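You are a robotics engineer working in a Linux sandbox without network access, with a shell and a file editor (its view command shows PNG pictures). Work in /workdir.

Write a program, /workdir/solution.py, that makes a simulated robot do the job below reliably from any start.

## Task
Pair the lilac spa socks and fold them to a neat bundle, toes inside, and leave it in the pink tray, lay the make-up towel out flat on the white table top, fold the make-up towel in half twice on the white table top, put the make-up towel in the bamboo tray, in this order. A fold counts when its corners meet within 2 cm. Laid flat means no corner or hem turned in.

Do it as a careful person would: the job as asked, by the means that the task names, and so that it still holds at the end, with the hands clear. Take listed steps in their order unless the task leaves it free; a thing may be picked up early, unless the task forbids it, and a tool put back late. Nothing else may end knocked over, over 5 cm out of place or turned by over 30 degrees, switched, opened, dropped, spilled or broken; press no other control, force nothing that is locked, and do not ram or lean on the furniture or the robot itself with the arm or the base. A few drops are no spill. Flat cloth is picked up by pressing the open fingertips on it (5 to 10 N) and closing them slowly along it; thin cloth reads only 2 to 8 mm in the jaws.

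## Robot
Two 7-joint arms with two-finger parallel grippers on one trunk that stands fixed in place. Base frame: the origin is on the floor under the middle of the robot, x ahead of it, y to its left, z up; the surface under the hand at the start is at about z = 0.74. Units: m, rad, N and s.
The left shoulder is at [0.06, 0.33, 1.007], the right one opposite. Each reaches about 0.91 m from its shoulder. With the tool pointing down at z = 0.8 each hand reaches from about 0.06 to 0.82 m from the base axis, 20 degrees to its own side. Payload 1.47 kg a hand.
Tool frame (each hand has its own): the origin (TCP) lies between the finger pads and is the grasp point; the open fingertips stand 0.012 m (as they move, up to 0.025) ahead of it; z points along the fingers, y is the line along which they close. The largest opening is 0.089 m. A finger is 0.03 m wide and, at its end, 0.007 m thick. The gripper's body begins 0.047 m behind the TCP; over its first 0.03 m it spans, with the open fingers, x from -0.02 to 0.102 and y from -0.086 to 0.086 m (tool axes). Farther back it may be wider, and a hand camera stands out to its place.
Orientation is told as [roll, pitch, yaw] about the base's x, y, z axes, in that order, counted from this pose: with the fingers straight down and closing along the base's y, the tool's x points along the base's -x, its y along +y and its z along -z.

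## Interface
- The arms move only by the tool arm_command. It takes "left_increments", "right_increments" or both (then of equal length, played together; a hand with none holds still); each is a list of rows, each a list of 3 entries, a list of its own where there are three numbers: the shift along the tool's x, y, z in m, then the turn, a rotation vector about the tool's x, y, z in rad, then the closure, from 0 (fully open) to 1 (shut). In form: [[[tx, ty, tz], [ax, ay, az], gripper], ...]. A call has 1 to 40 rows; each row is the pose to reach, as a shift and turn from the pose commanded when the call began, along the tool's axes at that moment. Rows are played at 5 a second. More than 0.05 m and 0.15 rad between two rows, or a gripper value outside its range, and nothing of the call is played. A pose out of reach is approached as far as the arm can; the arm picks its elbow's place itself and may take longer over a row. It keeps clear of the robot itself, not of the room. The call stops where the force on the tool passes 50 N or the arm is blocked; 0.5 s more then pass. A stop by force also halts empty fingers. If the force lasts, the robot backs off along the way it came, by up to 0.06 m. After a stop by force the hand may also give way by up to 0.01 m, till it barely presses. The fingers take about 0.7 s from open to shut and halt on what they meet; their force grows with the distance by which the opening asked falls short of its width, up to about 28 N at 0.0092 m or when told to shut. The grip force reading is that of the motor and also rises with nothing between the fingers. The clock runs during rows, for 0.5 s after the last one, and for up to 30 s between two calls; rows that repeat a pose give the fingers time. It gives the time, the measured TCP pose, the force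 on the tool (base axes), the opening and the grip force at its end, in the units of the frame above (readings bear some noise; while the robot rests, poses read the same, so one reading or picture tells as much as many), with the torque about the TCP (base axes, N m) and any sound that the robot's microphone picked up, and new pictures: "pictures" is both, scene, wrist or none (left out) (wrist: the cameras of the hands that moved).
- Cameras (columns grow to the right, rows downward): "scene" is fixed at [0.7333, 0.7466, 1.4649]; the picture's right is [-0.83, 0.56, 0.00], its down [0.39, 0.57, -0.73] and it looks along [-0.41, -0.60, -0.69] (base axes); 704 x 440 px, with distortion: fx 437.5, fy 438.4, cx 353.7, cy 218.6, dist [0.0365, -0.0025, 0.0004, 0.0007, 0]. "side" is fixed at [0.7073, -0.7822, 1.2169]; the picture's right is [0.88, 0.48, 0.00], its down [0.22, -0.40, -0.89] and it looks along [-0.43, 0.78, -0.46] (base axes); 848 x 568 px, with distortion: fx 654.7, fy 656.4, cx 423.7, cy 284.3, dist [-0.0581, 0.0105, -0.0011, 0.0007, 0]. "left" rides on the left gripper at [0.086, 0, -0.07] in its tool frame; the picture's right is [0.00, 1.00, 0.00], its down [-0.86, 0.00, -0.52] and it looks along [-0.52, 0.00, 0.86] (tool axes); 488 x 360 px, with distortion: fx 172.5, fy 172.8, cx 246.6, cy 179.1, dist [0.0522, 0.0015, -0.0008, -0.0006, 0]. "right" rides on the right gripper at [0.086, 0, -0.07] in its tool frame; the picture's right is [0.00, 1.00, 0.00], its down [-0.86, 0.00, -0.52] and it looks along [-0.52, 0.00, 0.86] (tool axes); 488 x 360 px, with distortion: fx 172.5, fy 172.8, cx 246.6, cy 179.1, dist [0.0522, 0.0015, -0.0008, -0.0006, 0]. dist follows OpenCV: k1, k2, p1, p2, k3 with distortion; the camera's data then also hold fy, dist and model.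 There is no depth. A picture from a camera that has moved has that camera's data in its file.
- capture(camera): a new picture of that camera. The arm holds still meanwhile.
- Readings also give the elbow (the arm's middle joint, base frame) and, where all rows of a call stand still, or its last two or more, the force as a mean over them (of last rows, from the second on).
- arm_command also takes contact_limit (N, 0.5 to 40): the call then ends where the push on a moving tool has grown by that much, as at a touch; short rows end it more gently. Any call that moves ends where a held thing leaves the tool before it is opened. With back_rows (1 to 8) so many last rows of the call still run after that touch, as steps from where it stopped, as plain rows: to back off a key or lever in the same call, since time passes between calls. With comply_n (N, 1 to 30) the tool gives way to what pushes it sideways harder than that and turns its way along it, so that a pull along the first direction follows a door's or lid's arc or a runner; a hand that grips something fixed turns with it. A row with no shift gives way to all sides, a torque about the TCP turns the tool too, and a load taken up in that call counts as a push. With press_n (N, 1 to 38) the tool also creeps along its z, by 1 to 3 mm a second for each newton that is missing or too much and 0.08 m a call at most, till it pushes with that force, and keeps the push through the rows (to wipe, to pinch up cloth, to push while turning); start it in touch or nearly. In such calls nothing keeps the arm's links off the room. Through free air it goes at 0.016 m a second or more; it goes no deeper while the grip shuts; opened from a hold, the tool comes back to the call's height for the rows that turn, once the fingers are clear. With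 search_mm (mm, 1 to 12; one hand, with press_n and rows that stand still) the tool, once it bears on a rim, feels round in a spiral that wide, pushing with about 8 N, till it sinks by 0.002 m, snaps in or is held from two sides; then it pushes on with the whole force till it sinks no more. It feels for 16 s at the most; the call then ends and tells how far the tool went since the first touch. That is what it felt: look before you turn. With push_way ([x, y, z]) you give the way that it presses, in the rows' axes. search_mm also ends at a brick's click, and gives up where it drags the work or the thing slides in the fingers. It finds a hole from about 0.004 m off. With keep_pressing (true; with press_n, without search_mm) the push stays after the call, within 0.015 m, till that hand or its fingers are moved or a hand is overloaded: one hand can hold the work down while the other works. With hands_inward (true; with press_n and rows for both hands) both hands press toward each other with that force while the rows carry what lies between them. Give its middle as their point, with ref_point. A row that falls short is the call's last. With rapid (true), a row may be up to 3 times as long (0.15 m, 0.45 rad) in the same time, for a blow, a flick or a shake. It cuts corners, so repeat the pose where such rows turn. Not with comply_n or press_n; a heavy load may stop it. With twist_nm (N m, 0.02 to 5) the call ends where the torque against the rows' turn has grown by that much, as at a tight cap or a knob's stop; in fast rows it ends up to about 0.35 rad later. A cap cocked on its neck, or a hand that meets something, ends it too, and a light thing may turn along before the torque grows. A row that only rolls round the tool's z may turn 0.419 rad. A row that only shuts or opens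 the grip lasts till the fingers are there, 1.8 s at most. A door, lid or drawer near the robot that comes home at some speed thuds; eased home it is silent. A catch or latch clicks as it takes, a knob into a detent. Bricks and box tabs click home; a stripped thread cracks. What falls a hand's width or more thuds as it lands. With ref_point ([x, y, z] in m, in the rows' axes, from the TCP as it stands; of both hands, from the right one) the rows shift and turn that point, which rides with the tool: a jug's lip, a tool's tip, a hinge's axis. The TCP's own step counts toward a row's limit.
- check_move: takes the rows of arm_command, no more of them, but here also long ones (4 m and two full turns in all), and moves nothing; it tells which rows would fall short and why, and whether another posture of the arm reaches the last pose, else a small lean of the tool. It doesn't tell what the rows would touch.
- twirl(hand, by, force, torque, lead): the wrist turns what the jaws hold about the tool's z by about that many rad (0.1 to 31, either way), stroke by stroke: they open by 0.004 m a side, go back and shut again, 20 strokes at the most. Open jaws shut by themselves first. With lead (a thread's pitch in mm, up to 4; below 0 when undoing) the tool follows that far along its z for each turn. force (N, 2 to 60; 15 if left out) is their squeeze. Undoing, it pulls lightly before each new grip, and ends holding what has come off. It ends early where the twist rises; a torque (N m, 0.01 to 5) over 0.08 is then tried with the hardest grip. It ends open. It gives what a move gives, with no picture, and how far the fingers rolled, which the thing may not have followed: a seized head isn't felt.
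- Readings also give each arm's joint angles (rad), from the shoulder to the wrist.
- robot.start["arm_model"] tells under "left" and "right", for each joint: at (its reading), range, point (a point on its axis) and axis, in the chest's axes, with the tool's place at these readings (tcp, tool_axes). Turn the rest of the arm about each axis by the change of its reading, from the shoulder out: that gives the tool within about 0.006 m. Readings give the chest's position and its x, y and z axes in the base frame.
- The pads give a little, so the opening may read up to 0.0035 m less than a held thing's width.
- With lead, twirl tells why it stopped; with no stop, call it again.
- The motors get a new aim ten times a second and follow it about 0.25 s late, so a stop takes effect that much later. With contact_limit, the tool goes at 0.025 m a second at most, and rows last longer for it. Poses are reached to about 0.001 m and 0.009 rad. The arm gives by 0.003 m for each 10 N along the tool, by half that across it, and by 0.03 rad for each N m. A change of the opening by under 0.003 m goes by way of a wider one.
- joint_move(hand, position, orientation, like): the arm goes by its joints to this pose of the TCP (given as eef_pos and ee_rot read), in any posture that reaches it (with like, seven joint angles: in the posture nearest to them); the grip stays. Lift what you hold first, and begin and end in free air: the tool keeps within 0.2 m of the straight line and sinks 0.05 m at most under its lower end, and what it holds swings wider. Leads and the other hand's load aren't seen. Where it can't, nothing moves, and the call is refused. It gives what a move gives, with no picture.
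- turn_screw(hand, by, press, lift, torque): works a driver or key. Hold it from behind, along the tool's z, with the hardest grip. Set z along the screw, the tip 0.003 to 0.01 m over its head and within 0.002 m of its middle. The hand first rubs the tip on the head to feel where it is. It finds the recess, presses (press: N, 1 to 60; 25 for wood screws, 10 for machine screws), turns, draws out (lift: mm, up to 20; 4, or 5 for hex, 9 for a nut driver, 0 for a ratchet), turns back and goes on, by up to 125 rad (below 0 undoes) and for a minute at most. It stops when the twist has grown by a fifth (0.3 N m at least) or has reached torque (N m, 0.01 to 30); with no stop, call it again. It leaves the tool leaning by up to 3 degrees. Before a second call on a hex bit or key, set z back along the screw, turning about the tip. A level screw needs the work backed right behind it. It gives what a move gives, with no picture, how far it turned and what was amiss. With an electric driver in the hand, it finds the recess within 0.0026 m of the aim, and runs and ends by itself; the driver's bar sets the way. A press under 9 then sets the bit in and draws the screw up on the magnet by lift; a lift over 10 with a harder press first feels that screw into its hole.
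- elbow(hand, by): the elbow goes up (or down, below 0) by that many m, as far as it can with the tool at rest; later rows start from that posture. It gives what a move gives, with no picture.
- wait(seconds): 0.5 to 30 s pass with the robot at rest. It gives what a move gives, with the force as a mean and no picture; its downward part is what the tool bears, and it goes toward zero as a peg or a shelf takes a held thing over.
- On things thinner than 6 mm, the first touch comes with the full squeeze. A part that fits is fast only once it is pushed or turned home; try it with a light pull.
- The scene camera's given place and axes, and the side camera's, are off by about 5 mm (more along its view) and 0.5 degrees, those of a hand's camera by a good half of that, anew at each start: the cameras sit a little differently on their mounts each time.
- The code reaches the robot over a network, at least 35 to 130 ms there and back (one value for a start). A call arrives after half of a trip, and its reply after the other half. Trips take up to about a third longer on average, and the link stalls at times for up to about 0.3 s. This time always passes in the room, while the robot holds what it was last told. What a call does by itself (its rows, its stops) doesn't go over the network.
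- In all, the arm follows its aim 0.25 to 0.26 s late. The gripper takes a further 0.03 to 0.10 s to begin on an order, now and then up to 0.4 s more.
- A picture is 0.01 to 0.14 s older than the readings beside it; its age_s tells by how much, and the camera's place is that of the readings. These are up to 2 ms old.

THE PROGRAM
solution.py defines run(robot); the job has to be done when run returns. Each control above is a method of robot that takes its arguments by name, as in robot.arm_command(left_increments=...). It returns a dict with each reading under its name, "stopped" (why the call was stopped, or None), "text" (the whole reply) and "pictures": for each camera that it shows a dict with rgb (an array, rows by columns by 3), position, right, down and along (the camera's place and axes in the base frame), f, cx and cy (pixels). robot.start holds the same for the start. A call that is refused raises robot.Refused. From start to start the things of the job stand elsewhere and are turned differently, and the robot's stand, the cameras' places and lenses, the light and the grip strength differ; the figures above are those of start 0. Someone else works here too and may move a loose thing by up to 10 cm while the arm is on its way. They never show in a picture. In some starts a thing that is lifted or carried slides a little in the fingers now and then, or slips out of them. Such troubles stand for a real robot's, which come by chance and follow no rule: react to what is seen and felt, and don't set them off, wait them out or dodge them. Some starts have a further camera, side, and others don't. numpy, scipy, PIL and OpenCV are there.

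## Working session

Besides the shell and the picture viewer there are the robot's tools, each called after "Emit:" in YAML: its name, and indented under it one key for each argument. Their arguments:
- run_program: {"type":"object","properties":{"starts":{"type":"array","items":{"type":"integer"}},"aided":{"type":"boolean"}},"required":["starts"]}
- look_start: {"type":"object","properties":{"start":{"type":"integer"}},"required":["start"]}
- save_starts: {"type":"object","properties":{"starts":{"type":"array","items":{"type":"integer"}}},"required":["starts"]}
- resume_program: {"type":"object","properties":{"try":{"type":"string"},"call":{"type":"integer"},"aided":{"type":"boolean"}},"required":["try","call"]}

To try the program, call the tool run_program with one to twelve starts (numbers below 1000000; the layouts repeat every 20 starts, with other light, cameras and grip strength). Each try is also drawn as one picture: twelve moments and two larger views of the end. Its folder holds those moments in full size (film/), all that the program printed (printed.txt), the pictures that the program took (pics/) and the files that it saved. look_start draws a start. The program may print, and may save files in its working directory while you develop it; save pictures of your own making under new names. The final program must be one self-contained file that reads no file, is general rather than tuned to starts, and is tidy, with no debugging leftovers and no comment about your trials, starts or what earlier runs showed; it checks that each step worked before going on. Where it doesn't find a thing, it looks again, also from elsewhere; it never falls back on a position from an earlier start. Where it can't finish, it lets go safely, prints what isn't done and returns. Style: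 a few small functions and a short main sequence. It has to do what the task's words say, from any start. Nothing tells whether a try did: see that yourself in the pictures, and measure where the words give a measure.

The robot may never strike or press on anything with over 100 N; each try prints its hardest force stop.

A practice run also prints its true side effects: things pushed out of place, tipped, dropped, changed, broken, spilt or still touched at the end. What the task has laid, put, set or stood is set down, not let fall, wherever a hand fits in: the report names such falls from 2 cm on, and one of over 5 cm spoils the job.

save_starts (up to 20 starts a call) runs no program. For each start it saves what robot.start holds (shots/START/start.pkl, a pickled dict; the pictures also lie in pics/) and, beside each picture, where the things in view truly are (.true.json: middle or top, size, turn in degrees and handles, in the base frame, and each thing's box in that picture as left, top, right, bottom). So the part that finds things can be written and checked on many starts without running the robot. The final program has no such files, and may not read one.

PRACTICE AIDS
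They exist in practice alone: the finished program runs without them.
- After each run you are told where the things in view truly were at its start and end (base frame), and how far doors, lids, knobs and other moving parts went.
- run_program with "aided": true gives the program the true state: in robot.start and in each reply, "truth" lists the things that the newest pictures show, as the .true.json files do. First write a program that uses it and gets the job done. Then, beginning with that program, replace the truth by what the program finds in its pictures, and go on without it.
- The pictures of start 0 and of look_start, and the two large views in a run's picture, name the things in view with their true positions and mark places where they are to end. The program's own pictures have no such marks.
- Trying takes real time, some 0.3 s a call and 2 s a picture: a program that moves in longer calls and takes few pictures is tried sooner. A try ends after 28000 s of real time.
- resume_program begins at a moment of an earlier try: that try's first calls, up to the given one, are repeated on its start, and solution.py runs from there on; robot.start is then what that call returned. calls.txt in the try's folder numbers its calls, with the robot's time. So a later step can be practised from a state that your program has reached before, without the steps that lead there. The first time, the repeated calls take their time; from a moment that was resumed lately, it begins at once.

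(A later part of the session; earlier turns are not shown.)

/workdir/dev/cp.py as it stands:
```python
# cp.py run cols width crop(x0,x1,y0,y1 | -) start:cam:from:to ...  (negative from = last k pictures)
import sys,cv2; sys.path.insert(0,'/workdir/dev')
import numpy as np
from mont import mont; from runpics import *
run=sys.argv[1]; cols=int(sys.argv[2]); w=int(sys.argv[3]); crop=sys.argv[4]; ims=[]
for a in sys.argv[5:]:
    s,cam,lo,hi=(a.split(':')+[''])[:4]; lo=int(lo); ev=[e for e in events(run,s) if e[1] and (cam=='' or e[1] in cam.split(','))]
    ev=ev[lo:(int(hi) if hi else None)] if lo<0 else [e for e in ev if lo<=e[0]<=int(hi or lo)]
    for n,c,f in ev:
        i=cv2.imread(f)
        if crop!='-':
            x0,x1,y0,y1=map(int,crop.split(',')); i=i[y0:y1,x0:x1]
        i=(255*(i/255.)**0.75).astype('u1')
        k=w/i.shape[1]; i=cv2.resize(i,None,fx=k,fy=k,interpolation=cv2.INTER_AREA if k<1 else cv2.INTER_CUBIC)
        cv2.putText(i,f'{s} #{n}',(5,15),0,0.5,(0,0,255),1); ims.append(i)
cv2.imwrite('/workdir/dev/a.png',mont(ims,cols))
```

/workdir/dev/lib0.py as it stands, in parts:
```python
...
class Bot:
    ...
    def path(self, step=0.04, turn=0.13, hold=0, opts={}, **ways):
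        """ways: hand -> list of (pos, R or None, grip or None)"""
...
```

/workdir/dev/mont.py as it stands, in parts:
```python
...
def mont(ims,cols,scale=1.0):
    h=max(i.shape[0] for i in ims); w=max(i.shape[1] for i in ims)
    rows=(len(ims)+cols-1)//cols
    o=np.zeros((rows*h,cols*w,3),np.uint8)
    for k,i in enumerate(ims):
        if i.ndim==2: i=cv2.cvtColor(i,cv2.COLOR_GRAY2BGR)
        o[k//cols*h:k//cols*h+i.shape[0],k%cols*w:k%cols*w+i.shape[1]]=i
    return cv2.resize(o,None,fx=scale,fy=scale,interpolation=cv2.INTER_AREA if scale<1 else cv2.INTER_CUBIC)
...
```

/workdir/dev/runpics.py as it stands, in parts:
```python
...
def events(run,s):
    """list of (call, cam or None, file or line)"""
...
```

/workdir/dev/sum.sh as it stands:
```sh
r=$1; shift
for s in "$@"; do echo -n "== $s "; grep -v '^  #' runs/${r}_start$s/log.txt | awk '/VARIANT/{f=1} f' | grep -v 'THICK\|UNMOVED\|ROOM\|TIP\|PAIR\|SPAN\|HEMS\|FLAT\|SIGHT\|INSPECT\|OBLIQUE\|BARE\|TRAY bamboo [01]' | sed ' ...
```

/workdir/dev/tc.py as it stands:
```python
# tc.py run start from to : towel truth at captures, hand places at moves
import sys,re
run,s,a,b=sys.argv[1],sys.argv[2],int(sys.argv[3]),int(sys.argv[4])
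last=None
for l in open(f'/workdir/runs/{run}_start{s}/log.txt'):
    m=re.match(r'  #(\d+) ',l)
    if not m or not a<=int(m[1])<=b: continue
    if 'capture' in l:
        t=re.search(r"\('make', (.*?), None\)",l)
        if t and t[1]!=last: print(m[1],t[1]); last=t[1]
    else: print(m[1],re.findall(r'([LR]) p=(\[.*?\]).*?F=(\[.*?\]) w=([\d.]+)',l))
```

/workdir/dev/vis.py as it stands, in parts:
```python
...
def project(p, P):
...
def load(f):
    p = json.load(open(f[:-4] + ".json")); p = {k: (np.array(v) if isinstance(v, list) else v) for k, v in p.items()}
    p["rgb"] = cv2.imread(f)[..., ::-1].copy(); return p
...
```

```bash
cd /workdir; for r in 015 017; do for d in runs/${r}_start*; do echo -n "${d#runs/}: "; grep '^SIGHT' $d/log.txt | python3 -c "
import sys
import numpy as np
out=[]
for l in sys.stdin:
    a=np.mean(eval(l[6:]),0); out.append('%.3f x %.3f (%.2f)'%tuple(a))
print(' | '.join(out))"; done; done; cat dev/vis.py dev/mont.py dev/ob1.py
```

```text
015_start140: 0.451 x 0.300 (0.96) | 0.301 x 0.235 (0.97)
015_start141: 0.456 x 0.300 (0.95) | 0.299 x 0.236 (0.96) | 0.299 x 0.236 (0.96) | 0.239 x 0.163 (0.97) | 0.241 x 0.206 (0.86) | 0.239 x 0.222 (0.79)
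015_start142: 0.455 x 0.302 (0.95) | 0.305 x 0.236 (0.96) | 0.454 x 0.303 (0.94) | 0.303 x 0.236 (0.96)
015_start145: 0.457 x 0.299 (0.96) | 0.299 x 0.236 (0.97) | 0.298 x 0.236 (0.97) | 0.239 x 0.163 (0.99) | 0.457 x 0.300 (0.95) | 0.303 x 0.239 (0.96)
015_start146: 0.453 x 0.299 (0.96) | 0.300 x 0.233 (0.98) | 0.238 x 0.160 (0.98) | 0.236 x 0.164 (0.96)
015_start150: 0.455 x 0.303 (0.94) | 0.299 x 0.239 (0.97) | 0.461 x 0.297 (0.95) | 0.305 x 0.237 (0.95)
015_start151: 0.456 x 0.304 (0.94) | 0.303 x 0.235 (0.96) | 0.458 x 0.301 (0.96) | 0.302 x 0.236 (0.97) | 0.242 x 0.165 (0.97) | 0.239 x 0.166 (0.97) | 0.230 x 0.165 (0.83)
015_start153: 0.454 x 0.302 (0.94) | 0.298 x 0.236 (0.96) | 0.239 x 0.162 (0.97) | 0.235 x 0.165 (0.96) | 0.232 x 0.192 (0.84)
015_start154: 0.462 x 0.299 (0.97) | 0.301 x 0.239 (0.96) | 0.241 x 0.157 (0.97) | 0.234 x 0.163 (0.94)
015_start155: 0.456 x 0.304 (0.94) | 0.301 x 0.235 (0.98) | 0.241 x 0.162 (0.98) | 0.237 x 0.178 (0.89) | 0.243 x 0.207 (0.81)
015_start157: 0.455 x 0.299 (0.97) | 0.301 x 0.235 (0.96) | 0.238 x 0.161 (0.98)
015_start159: 0.450 x 0.299 (0.96) | 0.298 x 0.233 (0.98) | 0.238 x 0.164 (0.96) | 0.229 x 0.184 (0.87)
017_start160: 0.450 x 0.300 (0.95) | 0.299 x 0.235 (0.97) | 0.290 x 0.233 (0.96) | 0.452 x 0.299 (0.96) | 0.299 x 0.234 (0.96) | 0.451 x 0.301 (0.93) | 0.302 x 0.232 (0.98)
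017_start162: 0.454 x 0.304 (0.95) | 0.301 x 0.236 (0.98)
017_start163: 0.449 x 0.296 (0.94) | 0.297 x 0.231 (0.97) | 0.448 x 0.299 (0.95) | 0.296 x 0.233 (0.96)
017_start164: 0.450 x 0.296 (0.94) | 0.298 x 0.233 (0.96) | 0.298 x 0.235 (0.95) | 0.293 x 0.232 (0.96) | 0.451 x 0.299 (0.95) | 0.297 x 0.234 (0.98) | 0.296 x 0.233 (0.98) | 0.452 x 0.296 (0.96)
017_start165: 0.452 x 0.297 (0.95) | 0.298 x 0.235 (0.97) | 0.449 x 0.298 (0.94) | 0.297 x 0.235 (0.97) | 0.450 x 0.295 (0.95) | 0.298 x 0.232 (0.96) | 0.296 x 0.235 (0.96)
017_start166: 0.453 x 0.302 (0.95) | 0.299 x 0.236 (0.96) | 0.452 x 0.300 (0.96) | 0.298 x 0.236 (0.98) | 0.453 x 0.300 (0.94) | 0.299 x 0.235 (0.97) | 0.454 x 0.300 (0.96) | 0.301 x 0.237 (0.97)
017_start167: 0.455 x 0.301 (0.95) | 0.300 x 0.236 (0.96) | 0.455 x 0.303 (0.96) | 0.300 x 0.235 (0.97) | 0.458 x 0.302 (0.95) | 0.302 x 0.236 (0.96)
017_start169: 0.453 x 0.301 (0.95) | 0.301 x 0.237 (0.95) | 0.454 x 0.301 (0.96) | 0.302 x 0.236 (0.97) | 0.454 x 0.299 (0.94) | 0.302 x 0.234 (0.96)
017_start172: 0.451 x 0.301 (0.95) | 0.303 x 0.231 (0.95) | 0.291 x 0.230 (0.97) | 0.288 x 0.230 (0.96) | 0.454 x 0.300 (0.95) | 0.453 x 0.298 (0.97) | 0.298 x 0.235 (0.97)
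017_start174: 0.455 x 0.302 (0.95) | 0.299 x 0.236 (0.96)
017_start177: 0.455 x 0.303 (0.94) | 0.300 x 0.237 (0.95) | 0.455 x 0.302 (0.94) | 0.299 x 0.238 (0.96) | 0.456 x 0.300 (0.97) | 0.302 x 0.236 (0.96)
017_start179: 0.457 x 0.303 (0.95) | 0.303 x 0.239 (0.96) | 0.291 x 0.237 (0.97) | 0.288 x 0.239 (0.97) | 0.286 x 0.240 (0.96)
import numpy as np, cv2, json, pickle, os
def project(p, P):
    v = P - np.asarray(p["position"])
    d = v @ np.asarray(p["along"])
    dd = np.maximum(d, 1e-3)
    x, y = v @ np.asarray(p["right"]) / dd, v @ np.asarray(p["down"]) / dd
    k1, k2, p1, p2, k3 = p["dist"]
    r2 = x * x + y * y
    g = 1 + r2 * (k1 + r2 * (k2 + r2 * k3))
    u = p["f"] * (x * g + 2 * p1 * x * y + p2 * (r2 + 2 * x * x)) + p["cx"]
    w = p["fy"] * (y * g + p1 * (r2 + 2 * y * y) + 2 * p2 * x * y) + p["cy"]
    bad = (d < 0.01) | (r2 > 3.5)
    return np.where(bad, -9, u), np.where(bad, -9, w)
def top(p, z=0.745, x=(0.15, 0.95), y=(-0.6, 0.6), res=0.002):
    # rows: +x down, cols: +y right
    X, Y = np.meshgrid(np.arange(x[0], x[1], res), np.arange(y[0], y[1], res), indexing="ij")
    u, v = project(p, np.dstack([X, Y, np.full_like(X, z)]))
    return cv2.remap(p["rgb"][..., ::-1], u.astype("f4"), v.astype("f4"), cv2.INTER_CUBIC)
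def load(f):
    p = json.load(open(f[:-4] + ".json")); p = {k: (np.array(v) if isinstance(v, list) else v) for k, v in p.items()}
    p["rgb"] = cv2.imread(f)[..., ::-1].copy(); return p
def grid(i, x, y, res, step=0.1):
    for a in np.arange(np.ceil(x[0]/step)*step, x[1], step):
        r=int(round((a-x[0])/res)); cv2.line(i,(0,r),(6,r),(0,0,255)); cv2.putText(i,f"{a:.2f}",(7,r+4),0,0.35,(0,0,255))
        for b in np.arange(np.ceil(y[0]/step)*step, y[1], step):
            c=int(round((b-y[0])/res)); cv2.circle(i,(c,r),1,(0,0,255),-1)
    for b in np.arange(np.ceil(y[0]/step)*step, y[1], step):
        c=int(round((b-y[0])/res)); cv2.putText(i,f"{b:.1f}",(c-10,i.shape[0]-4),0,0.35,(0,0,255))
    return i
import pickle,numpy as np,cv2,sys
def mont(ims,cols,scale=1.0):
    h=max(i.shape[0] for i in ims); w=max(i.shape[1] for i in ims)
    rows=(len(ims)+cols-1)//cols
    o=np.zeros((rows*h,cols*w,3),np.uint8)
    for k,i in enumerate(ims):
        if i.ndim==2: i=cv2.cvtColor(i,cv2.COLOR_GRAY2BGR)
        o[k//cols*h:k//cols*h+i.shape[0],k%cols*w:k%cols*w+i.shape[1]]=i
    return cv2.resize(o,None,fx=scale,fy=scale,interpolation=cv2.INTER_AREA if scale<1 else cv2.INTER_CUBIC)
if __name__=='__main__':
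  for a in range(0,20,6):
    ims=[]
    for s in range(a,min(a+6,20)):
        d=pickle.load(open(f'shots/{s}/start.pkl','rb'))
        i=d['pictures']['scene']['rgb'][...,::-1].copy()
        cv2.putText(i,str(s),(10,30),0,1,(0,0,255),2)
        ims.append(i)
    cv2.imwrite(f'dev/m{a}.png',mont(ims,2))
import sys,re; sys.path.insert(0,'/workdir/dev')
from vis import *; from mont import mont; from runpics import *
run='015'; ims=[]
def fin(i,t):
    i=cv2.resize(i,(320,224),interpolation=cv2.INTER_CUBIC); i=(255*(i/255.)**0.55).astype('u1'); i=cv2.addWeighted(i,2,cv2.GaussianBlur(i,(0,0),3),-1,0); cv2.putText(i,t,(5,15),0,0.5,(0,0,255),1); return i
for s in '146 151 153 154 157 159 155 141 142 150 140 145'.split():
    last={}; k=0
    for n,c,l in events(run,s):
        if c: last[c]=l
        elif l.startswith('OBLIQUE') and k<2:
            k+=1; pt=eval(l[8:]); p=load(last['right']); u,v=project(p,np.array([*pt,0.745]))
            ims.append(fin(cv2.getRectSubPix(np.ascontiguousarray(p['rgb'][...,::-1]),(130,91),(float(u),float(v)+15)),f'{s} #{n}'))
cv2.imwrite('/workdir/dev/a.png',mont(ims,6))
```

```bash
cd /workdir; cat > dev/d1.py <<'E'
# side view of the free edge after fold 1
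import sys,re; sys.path.insert(0,'/workdir/dev')
from vis import *; from mont import mont; from runpics import *
run=sys.argv[1]; ims=[]
for s in sys.argv[3:]:
    last=None; k=0
    lines={int(m[1]):l for l in open(f'/workdir/runs/{run}_start{s}/log.txt') if (m:=re.match(r'  #(\d+) capture',l))}
    seen=set()
    for n,c,l in events(run,s):
        if c=='side': last=(n,l)
        elif not c and re.match(r'LOOK \d+ 1 0\.0[67]',l) and last[0] not in seen and k<2:
            seen.add(last[0]); k+=1
            t=eval(re.search(r"\('make', (.*?), None\)",lines[last[0]])[1]); C=np.array(sorted(t[1],key=lambda p:p[1])[:2])
            p=load(last[1])
            if p['position'][1]>0: continue
            P=C.mean(0); u,v=project(p,P); r=int(0.17*p['f']/np.linalg.norm(P-p['position']))
            i=cv2.getRectSubPix(np.ascontiguousarray(p['rgb'][...,::-1]),(2*r,int(0.8*r)),(float(u),float(v)))
            i=cv2.resize(i,(900,360),interpolation=cv2.INTER_CUBIC); i=(255*(i/255.)**0.55).astype('u1'); i=cv2.addWeighted(i,2,cv2.GaussianBlur(i,(0,0),3),-1,0); cv2.putText(i,f'{s} #{last[0]}',(5,15),0,0.5,(0,0,255),1); ims.append(i)
print(len(ims))
cv2.imwrite('/workdir/dev/a.png',mont(ims[:10],int(sys.argv[2])))
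E
python dev/d1.py 017 2 160 162 163 164 165 166 167 169 172 174 177 179
```

```text
10
```

View /workdir/dev/a.png

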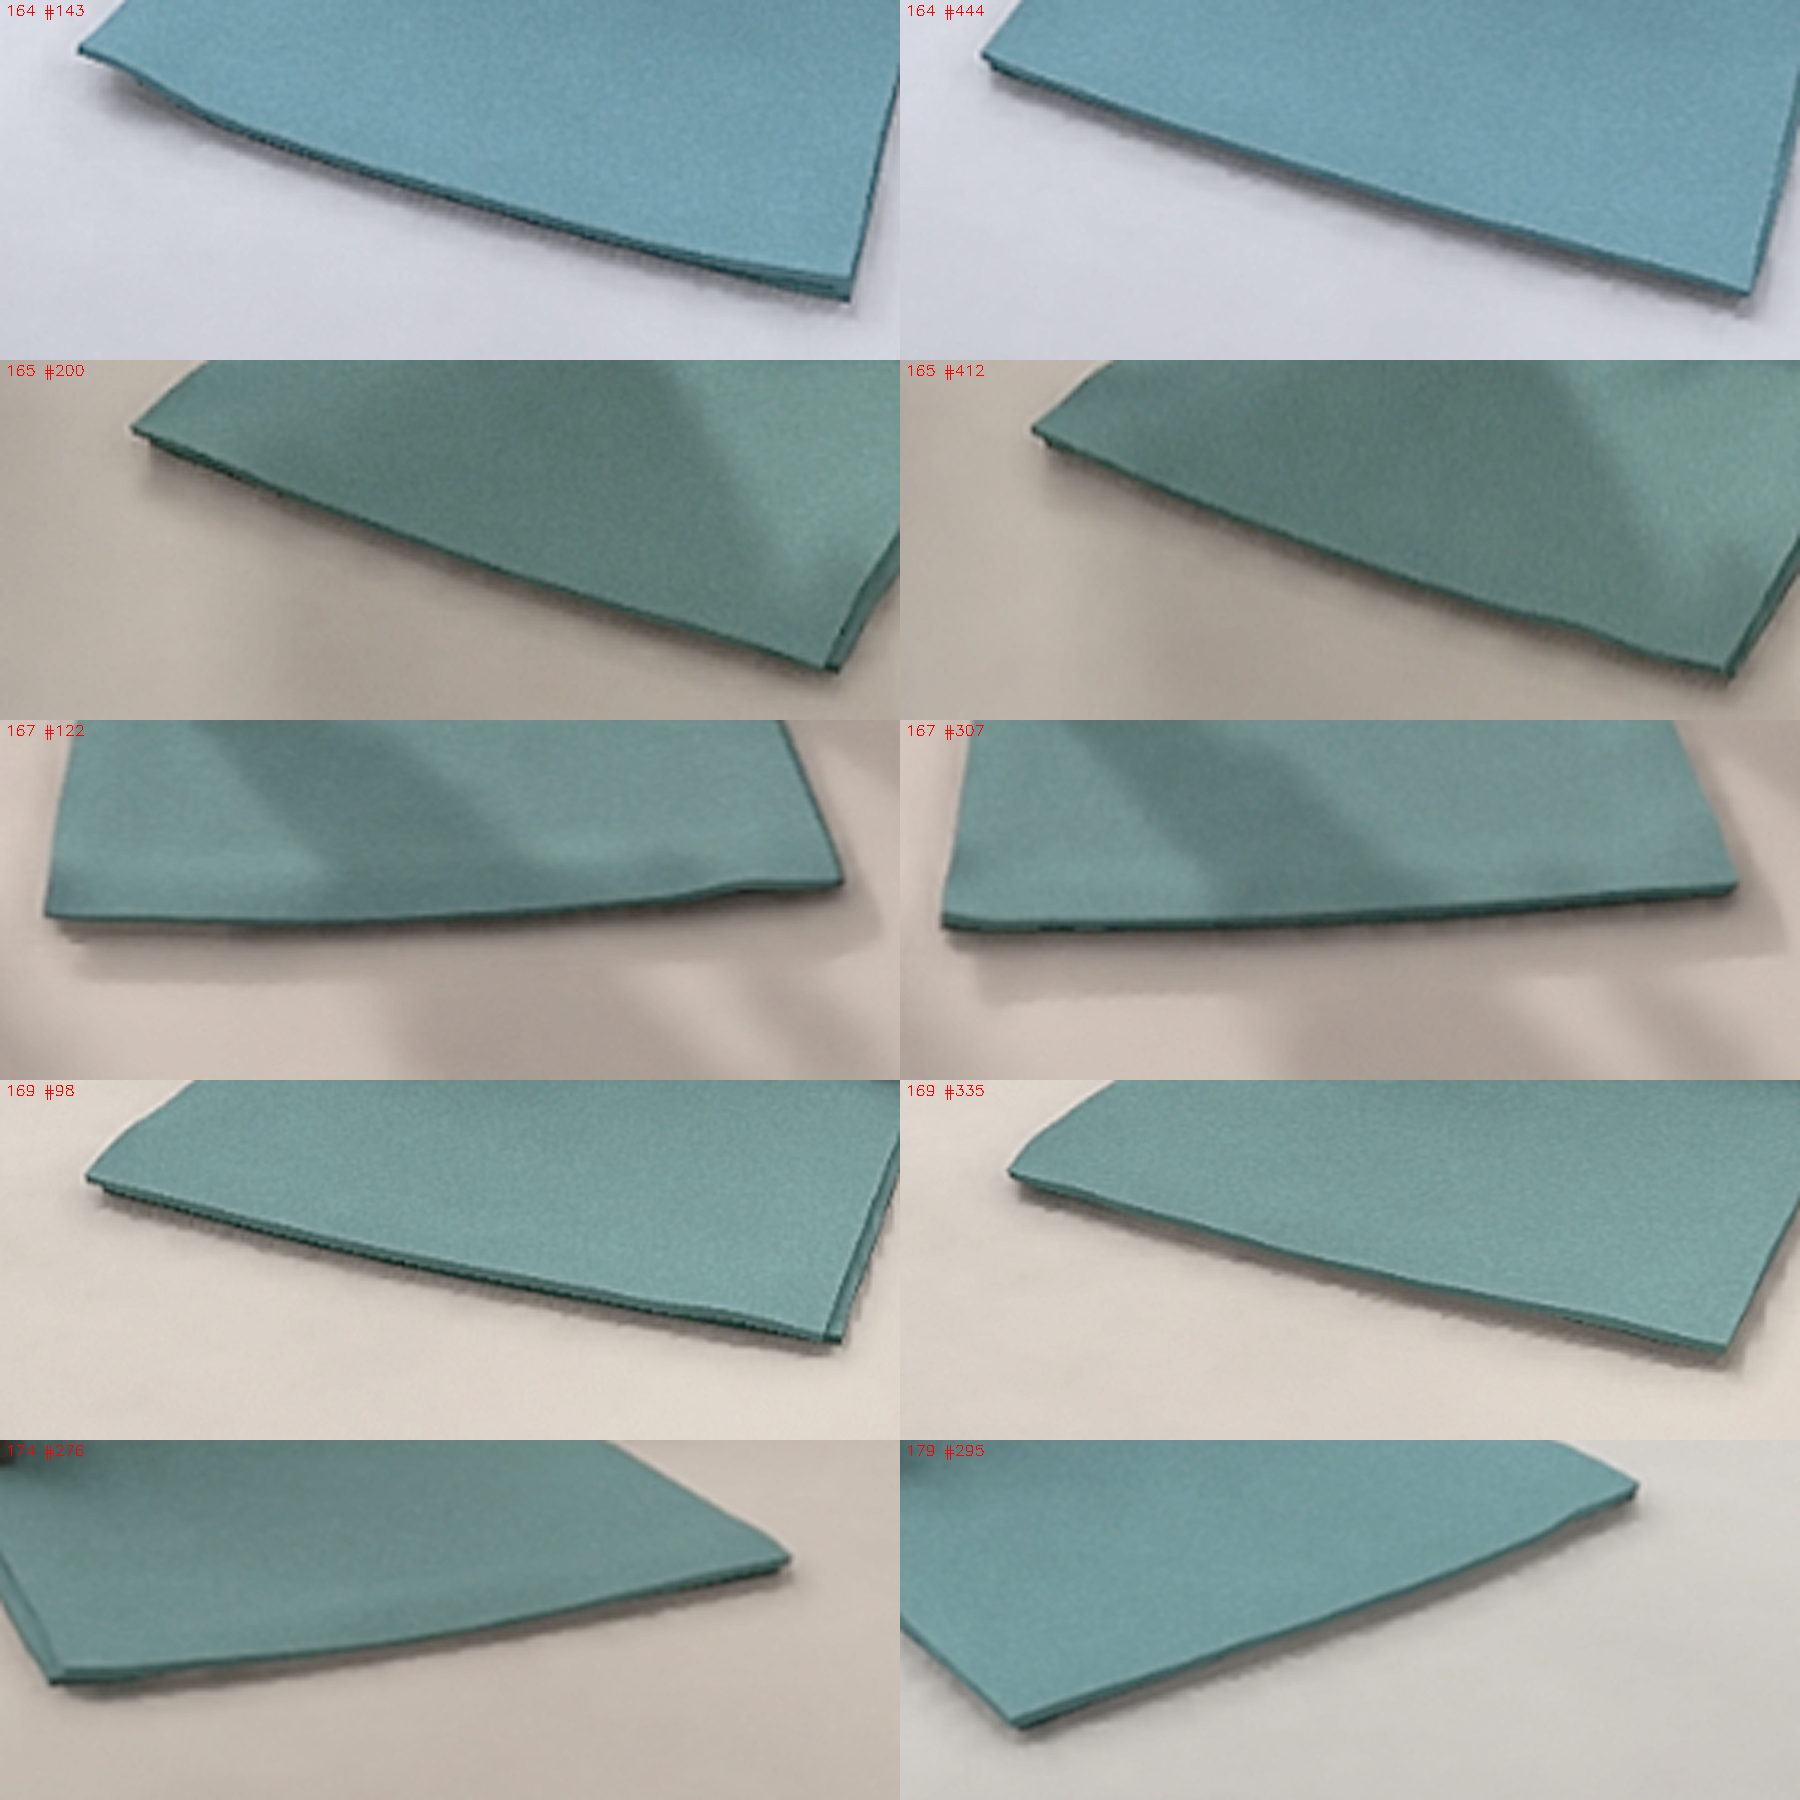

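```bash
cd /workdir; cat dev/seq.py dev/fl.py; for s in 163 166 174 179 172 164; do sh dev/sum.sh 017 $s; done | cut -c1-1200; python dev/seq.py 017 6 163 166 174 179 172 164
```

```text
# seq.py run cols starts... : rectified inspections of the quarter fold at each stage, and the tray
import sys; sys.path.insert(0,'/workdir/dev')
from vis import *; from mont import mont; from runpics import *
run=sys.argv[1]; cols=int(sys.argv[2]); ims=[]
def fin(i,t):
    i=(255*(i/255.)**0.7).astype('u1'); i=cv2.addWeighted(i,2,cv2.GaussianBlur(i,(0,0),3),-1,0); cv2.putText(i,t,(5,15),0,0.5,(255,0,0),1); return i
for s in sys.argv[3:]:
    last={}; prev='fresh'
    for n,c,l in events(run,s):
        if c: last[c]=l
        elif l.startswith('PLY'): prev='fresh'
        elif l.startswith('INSPECT'):
            x,y=eval(l[8:]); i=top(load(last['right']),0.75,(x-0.125,x+0.125),(y-0.15,y+0.15),0.001)[:250,:300]; cv2.line(i,(10,30),(30,30),(0,0,255),2)
            ims.append(fin(i,f'{s} #{n} {prev}'))
        elif l.startswith('SIDE'): prev=l.split()[1]
        elif l.startswith('TRAY bamboo end'):
            x,y=map(float,l.split('[')[1].split(']')[0].split())
            ims.append(fin(top(load(last['left']),0.76,(x-0.15,x+0.15),(y-0.18,y+0.18),0.0012)[:250,:300],f'{s} tray {prev}'))
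cv2.imwrite('/workdir/dev/a.png',mont(ims,cols))
# fl.py run start:k ... : pictures during the k-th stow, cropped round the hand
import sys,re; sys.path.insert(0,'/workdir/dev')
from vis import *; from mont import mont; from runpics import *
run=sys.argv[1]; ims=[]
for a in sys.argv[2:]:
    s,k=a.split(':'); on=False; row=[]; name=''; th=False
    L={int(m.group(1)):eval(m.group(2)) for m in re.finditer(r'#(\d+) .*?L p=(\[.*?\])',open(f'/workdir/runs/{run}_start{s}/log.txt').read())}
    for n,c,l in events(run,s):
        if not c and l.startswith('SIDE'): on=l.split()[2]==k; name=l.split()[1]; th=False
        elif not c and l.startswith('THICK'): th=True
        elif on and th and c and len(row)<6:
            p=load(l); i=p['rgb'][...,::-1]
            if c in('side','scene'):
                P=np.array(L[max(m for m in L if m<n)])-[0,0,0.07 if len(row)==3 else 0]; u,v=project(p,P); r=int(0.2*p['f']/np.linalg.norm(P-p['position']))
                i=cv2.getRectSubPix(np.ascontiguousarray(i),(2*r,int(1.6*r)),(float(u),float(v)))
            i=cv2.resize(i,(320,256),interpolation=cv2.INTER_CUBIC); i=(255*(i/255.)**0.7).astype('u1'); cv2.putText(i,f'{s} {name} #{n}',(5,15),0,0.5,(0,0,255),1); row.append(i)
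    ims+=row+[row[0]*0]*(6-len(row))
cv2.imwrite('/workdir/dev/a.png',mont(ims,6))
== 163 VARIANT (10, 0.065, 'B55/3 B40/7 B70/5 B55/7')|18 0 0.0332 0.211 0.206 0.77|M|101 0 0.1208 0.449 0.298 0.9|122 0 0.1237 0.448 0.297 0.93|144 0 0.1263 0.451 0.298 0.94|165 0 0.1265 0.452 0.297 0.94|191 1 0.0666 0.297 0.229 0.98|PLY 10|213 2 0.0358 0.228 0.163 0.96|SIDE B55/3 0|241 V 0.0367 0.228 0.187 0.86|SIDE ruined 1|251 2 0.0368 0.229 0.189 0.85|M|MISHAP no long hem of the towel shows|320 0 0.0488 0.458 0.146 0.73|M|MISHAP no long hem of the towel shows|390 0 0.0511 0.477 0.147 0.73|M|MISHAP the cloth slipped from the fingers|452 0 0.027 0.242 0.169 0.66|M|523 0 0.1284 0.45 0.299 0.95|550 1 0.0658 0.296 0.23 0.97|PLY 10|572 2 0.0353 0.232 0.16 0.95|SIDE B55/7 0|TRAY bamboo end [0.616 0.368] 0.0 [0.218, 0.16, 0.87, 0.03]|OK True|
== 166 VARIANT (10, 0.065, 'B55/3 D50/9 B55/7')|18 0 0.0327 0.211 0.203 0.76|M|90 0 0.1287 0.452 0.302 0.94|117 1 0.066 0.296 0.232 0.96|PLY 10|139 2 0.0352 0.222 0.165 0.96|SIDE B55/3 0|165 V 0.0356 0.222 0.177 0.91|SIDE ruined 1|176 2 0.0353 0.22 0.178 0.9|M|259 0 0.1263 0.451 0.301 0.93|280 0 0.1283 0.45 0.296 0.96|306 1 0.0667 0.294 0.232 0.98|PLY 10|328 2 0.0356 0.233 0.163 0.94|SIDE B55/3 0|356 V 0.0336 0.221 0.162 0.94|SIDE D50/9 1|383 V 0.0356 0.229 0.2 0.78|SIDE ruined 2|393 2 0.0356 0.228 0.2 0.78|M|454 0 0.1263 0.45 0.297 0.94|480 1 0.066 0.293 0.231 0.98|PLY 10|502 2 0.0365 0.235 0.161 0.97|SIDE B55/3 0|530 V 0.0374 0.216 0.18 0.96|SIDE ruined 1|540 2 0.0372 0.216 0.178 0.97|M|612 0 0.1237 0.452 0.297 0.92|633 0 0.1282 0.452 0.295 0.96|659 1 0.067 0.296 0.235 0.96|PLY 10|681 2 0.0355 0.227 0.162 0.96|SIDE B55/7 0|TRAY bamboo end [0.796 0.488] 0.0 [0.22, 0.166, 0.877, 0.032]|OK True|
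== 174 VARIANT (16, 0.05, 'B40/7 B55/3 B55/7')|19 0 0.0325 0.21 0.202 0.76|M|78 0 0.0661 0.442 0.288 0.52|M|138 0 0.0514 0.49 0.176 0.6|MISHAP the cloth slipped from the fingers|176 0 0.0301 0.224 0.177 0.76|M|255 0 0.13 0.456 0.301 0.95|281 1 0.0669 0.298 0.233 0.96|PLY 16|PLY 22|310 2 0.0352 0.224 0.168 0.94|SIDE B40/7 0|337 V 0.0334 0.219 0.164 0.93|SIDE B55/3 1|366 V 0.0312 0.212 0.162 0.91|SIDE B55/7 2|TRAY bamboo end [0.7   0.656] 0.0 [0.224, 0.158, 0.911, 0.032]|OK True|
== 179 VARIANT (16, 0.05, 'D50/9 B55/3 B45/6')|19 0 0.0295 0.196 0.196 0.77|M|MISHAP no long hem of the towel shows|88 0 0.0481 0.458 0.141 0.75|M|MISHAP the fingers caught no cloth|164 0 0.0627 0.444 0.218 0.65|M|223 0 0.103 0.434 0.288 0.82|MISHAP the fingers caught no cloth|238 0 0.1051 0.43 0.287 0.85|MISHAP the fingers caught no cloth|253 0 0.1125 0.446 0.284 0.89|274 0 0.1251 0.444 0.295 0.96|300 1 0.0626 0.294 0.224 0.95|PLY 16|PLY 22|PLY 30|MISHAP the fingers caught only one layer|340 2 0.0614 0.283 0.223 0.97|PLY 16|PLY 22|PLY 30|MISHAP the fingers caught only one layer|381 2 0.061 0.278 0.224 0.98|PLY 16|PLY 22|PLY 30|MISHAP the fingers caught only one layer|421 2 0.0604 0.276 0.224 0.98|PLY 16|PLY 22|PLY 30|
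== 172 VARIANT (16, 0.05, 'B70/5 B55/3 B40/7 D50/9')|17 0 0.0328 0.21 0.202 0.77|M|76 0 0.1291 0.452 0.3 0.95|103 1 0.0652 0.301 0.226 0.96|PLY 16|PLY 22|PLY 30|MISHAP the fingers caught only one layer|144 2 0.0643 0.29 0.227 0.98|PLY 16|PLY 22|PLY 30|MISHAP the fingers caught only one layer|184 2 0.0628 0.287 0.228 0.96|PLY 16|207 2 0.0386 0.229 0.203 0.83|M|MISHAP the fingers caught no cloth|273 0 0.05 0.506 0.189 0.52|M|341 0 0.1298 0.452 0.301 0.95|368 1 0.0527 0.308 0.182 0.94|M|426 0 0.1293 0.454 0.301 0.95|448 0 0.1306 0.454 0.299 0.96|474 1 0.0669 0.296 0.23 0.98|PLY 16|496 2 0.0355 0.228 0.158 0.99|SIDE D50/9 0|TRAY bamboo end [0.628 0.432] 0.0 [0.232, 0.164, 0.822, 0.031]|OK False|
== 164 VARIANT (16, 0.05, 'B40/7 B70/5 B55/3 D50/9')|18 0 0.0326 0.21 0.205 0.76|M|101 0 0.1214 0.452 0.297 0.91|122 0 0.126 0.454 0.294 0.94|148 1 0.0649 0.296 0.228 0.96|MISHAP the towel has been moved|166 2 0.0648 0.296 0.228 0.96|PLY 16|PLY 22|PLY 30|MISHAP the fingers caught only one layer|202 2 0.0641 0.284 0.23 0.98|PLY 16|224 2 0.0446 0.275 0.215 0.76|M|MISHAP no long hem of the towel shows|293 0 0.0386 0.454 0.109 0.78|M|MISHAP no long hem of the towel shows|364 0 0.0536 0.446 0.142 0.84|M|423 0 0.1288 0.452 0.298 0.95|449 1 0.0666 0.296 0.229 0.98|MISHAP the towel has been moved|466 2 0.0663 0.296 0.228 0.98|PLY 16|PLY 22|493 2 0.0415 0.248 0.232 0.72|M|552 0 0.1183 0.452 0.293 0.89|573 0 0.1301 0.455 0.297 0.96|
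```

View /workdir/dev/a.png

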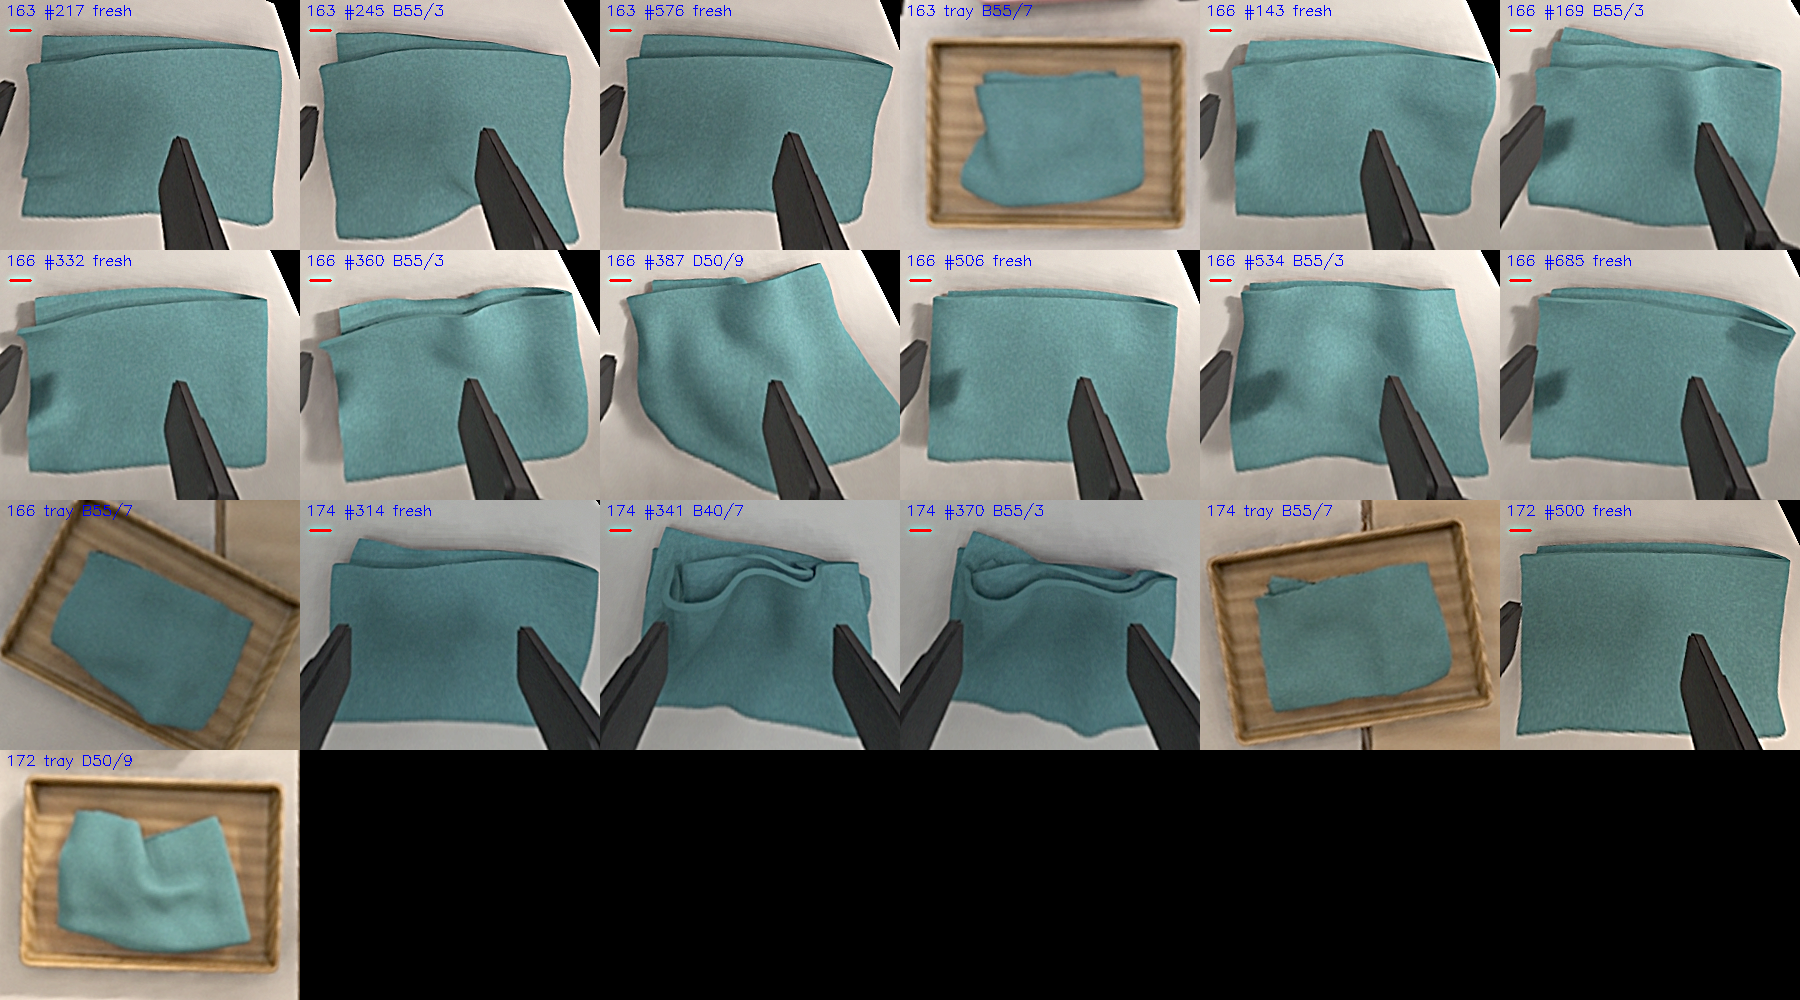

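```bash
cd /workdir; python dev/cp.py 011 5 400 - 83::282:330 77::231:280; python dev/tc.py 011 83 282 330 | tail -12;  python dev/tc.py 011 77 231 280 | tail -12
```

```text
290 [0.583, 0.034, 0.754], [[0.501, -0.065, 0.746], [0.642, -0.082, 0.764], [0.656, 0.149, 0.747], [0.525, 0.143, 0.746]], 0.806
292 [('L', '[0.614, 0.3667, 1.0175]', '[-0.4, 0.7, -1.2]', '0.0091')]
293 [0.62, 0.369, 0.884], [[0.544, 0.386, 0.999], [0.524, 0.36, 0.787], [0.694, 0.35, 0.86], [0.699, 0.385, 0.83]], 1.039
294 [0.62, 0.37, 0.884], [[0.544, 0.385, 0.999], [0.538, 0.348, 0.784], [0.694, 0.354, 0.859], [0.696, 0.393, 0.829]], 1.038
295 [('L', '[0.618, 0.3089, 0.9341]', '[-0.1, -0.6, -0.1]', '0.0087')]
296 [0.622, 0.288, 0.817], [[0.531, 0.299, 0.781], [0.566, 0.234, 0.752], [0.708, 0.249, 0.755], [0.64, 0.358, 0.749]], 0.948
297 [0.622, 0.288, 0.817], [[0.531, 0.3, 0.781], [0.566, 0.234, 0.752], [0.708, 0.249, 0.755], [0.64, 0.358, 0.749]], 0.948
298 [('L', '[0.617, 0.4415, 0.7869]', '[0.0, -0.9, 3.5]', '0.0092')]
299 [0.62, 0.351, 0.767], [[0.548, 0.449, 0.754], [0.559, 0.263, 0.756], [0.701, 0.27, 0.76], [0.666, 0.461, 0.765]], 0.807
301 [('L', '[0.6154, 0.4671, 0.9062]', '[0.3, 1.3, -1.1]', '0.0346')]
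302 [('L', '[0.4756, 0.3595, 1.1644]', '[-1.3, -0.5, 0.1]', '0.0888'), ('R', '[0.3801, -0.39, 1.1641]', '[-0.2, -0.5, 0.3]', '0.0887')]
303 [0.62, 0.35, 0.766], [[0.546, 0.446, 0.751], [0.559, 0.263, 0.752], [0.702, 0.27, 0.758], [0.665, 0.476, 0.751]], 0.801
263 [('R', '[0.3797, -0.3889, 1.164]', '[0.5, 0.2, 0.1]', '0.0889')]
264 [('L', '[0.4223, 0.1418, 1.1798]', '[-1.0, -0.1, 0.0]', '0.0881'), ('R', '[0.422, -0.2017, 1.1784]', '[0.2, -0.4, 0.3]', '0.0889')]
265 [('L', '[0.423, 0.1398, 1.1786]', '[0.8, -0.4, 0.1]', '0.0881'), ('R', '[0.4221, -0.1999, 1.1792]', '[-0.5, 0.0, 0.6]', '0.0889')]
268 [('L', '[0.4765, 0.3592, 1.1656]', '[0.0, -0.9, 0.5]', '0.0881'), ('R', '[0.381, -0.3896, 1.1652]', '[0.6, -0.3, -0.1]', '0.0889')]
270 [('L', '[0.5144, 0.4996, 1.165]', '[0.5, -0.5, -0.2]', '0.0881'), ('R', '[0.3807, -0.3899, 1.1665]', '[0.1, 0.4, 0.9]', '0.0889')]
272 [('L', '[0.4489, 0.1995, 1.1634]', '[0.0, 0.0, -0.4]', '0.0881'), ('R', '[0.3797, -0.3904, 1.164]', '[0.3, -1.3, 0.6]', '0.0889')]
274 [('L', '[0.448, 0.2214, 1.2841]', '[0.5, -0.1, -0.6]', '0.0881')]
275 [('L', '[0.3788, 0.388, 1.1642]', '[1.0, 0.3, -0.3]', '0.0881')]
276 [('R', '[0.3786, -0.4108, 1.283]', '[-0.6, 0.6, 0.3]', '0.0889')]
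277 [('R', '[0.3775, -0.3896, 1.1666]', '[-0.2, 0.4, 0.5]', '0.0889')]
278 [('L', '[0.4252, 0.1406, 1.1798]', '[0.0, -0.2, -0.6]', '0.0881'), ('R', '[0.4247, -0.1994, 1.1789]', '[-1.1, -1.0, -0.1]', '0.0889')]
279 [('L', '[0.4217, 0.1405, 1.1795]', '[0.1, 0.5, 0.6]', '0.0881'), ('R', '[0.4236, -0.1999, 1.179]', '[0.3, 0.7, -0.1]', '0.0889')]
```

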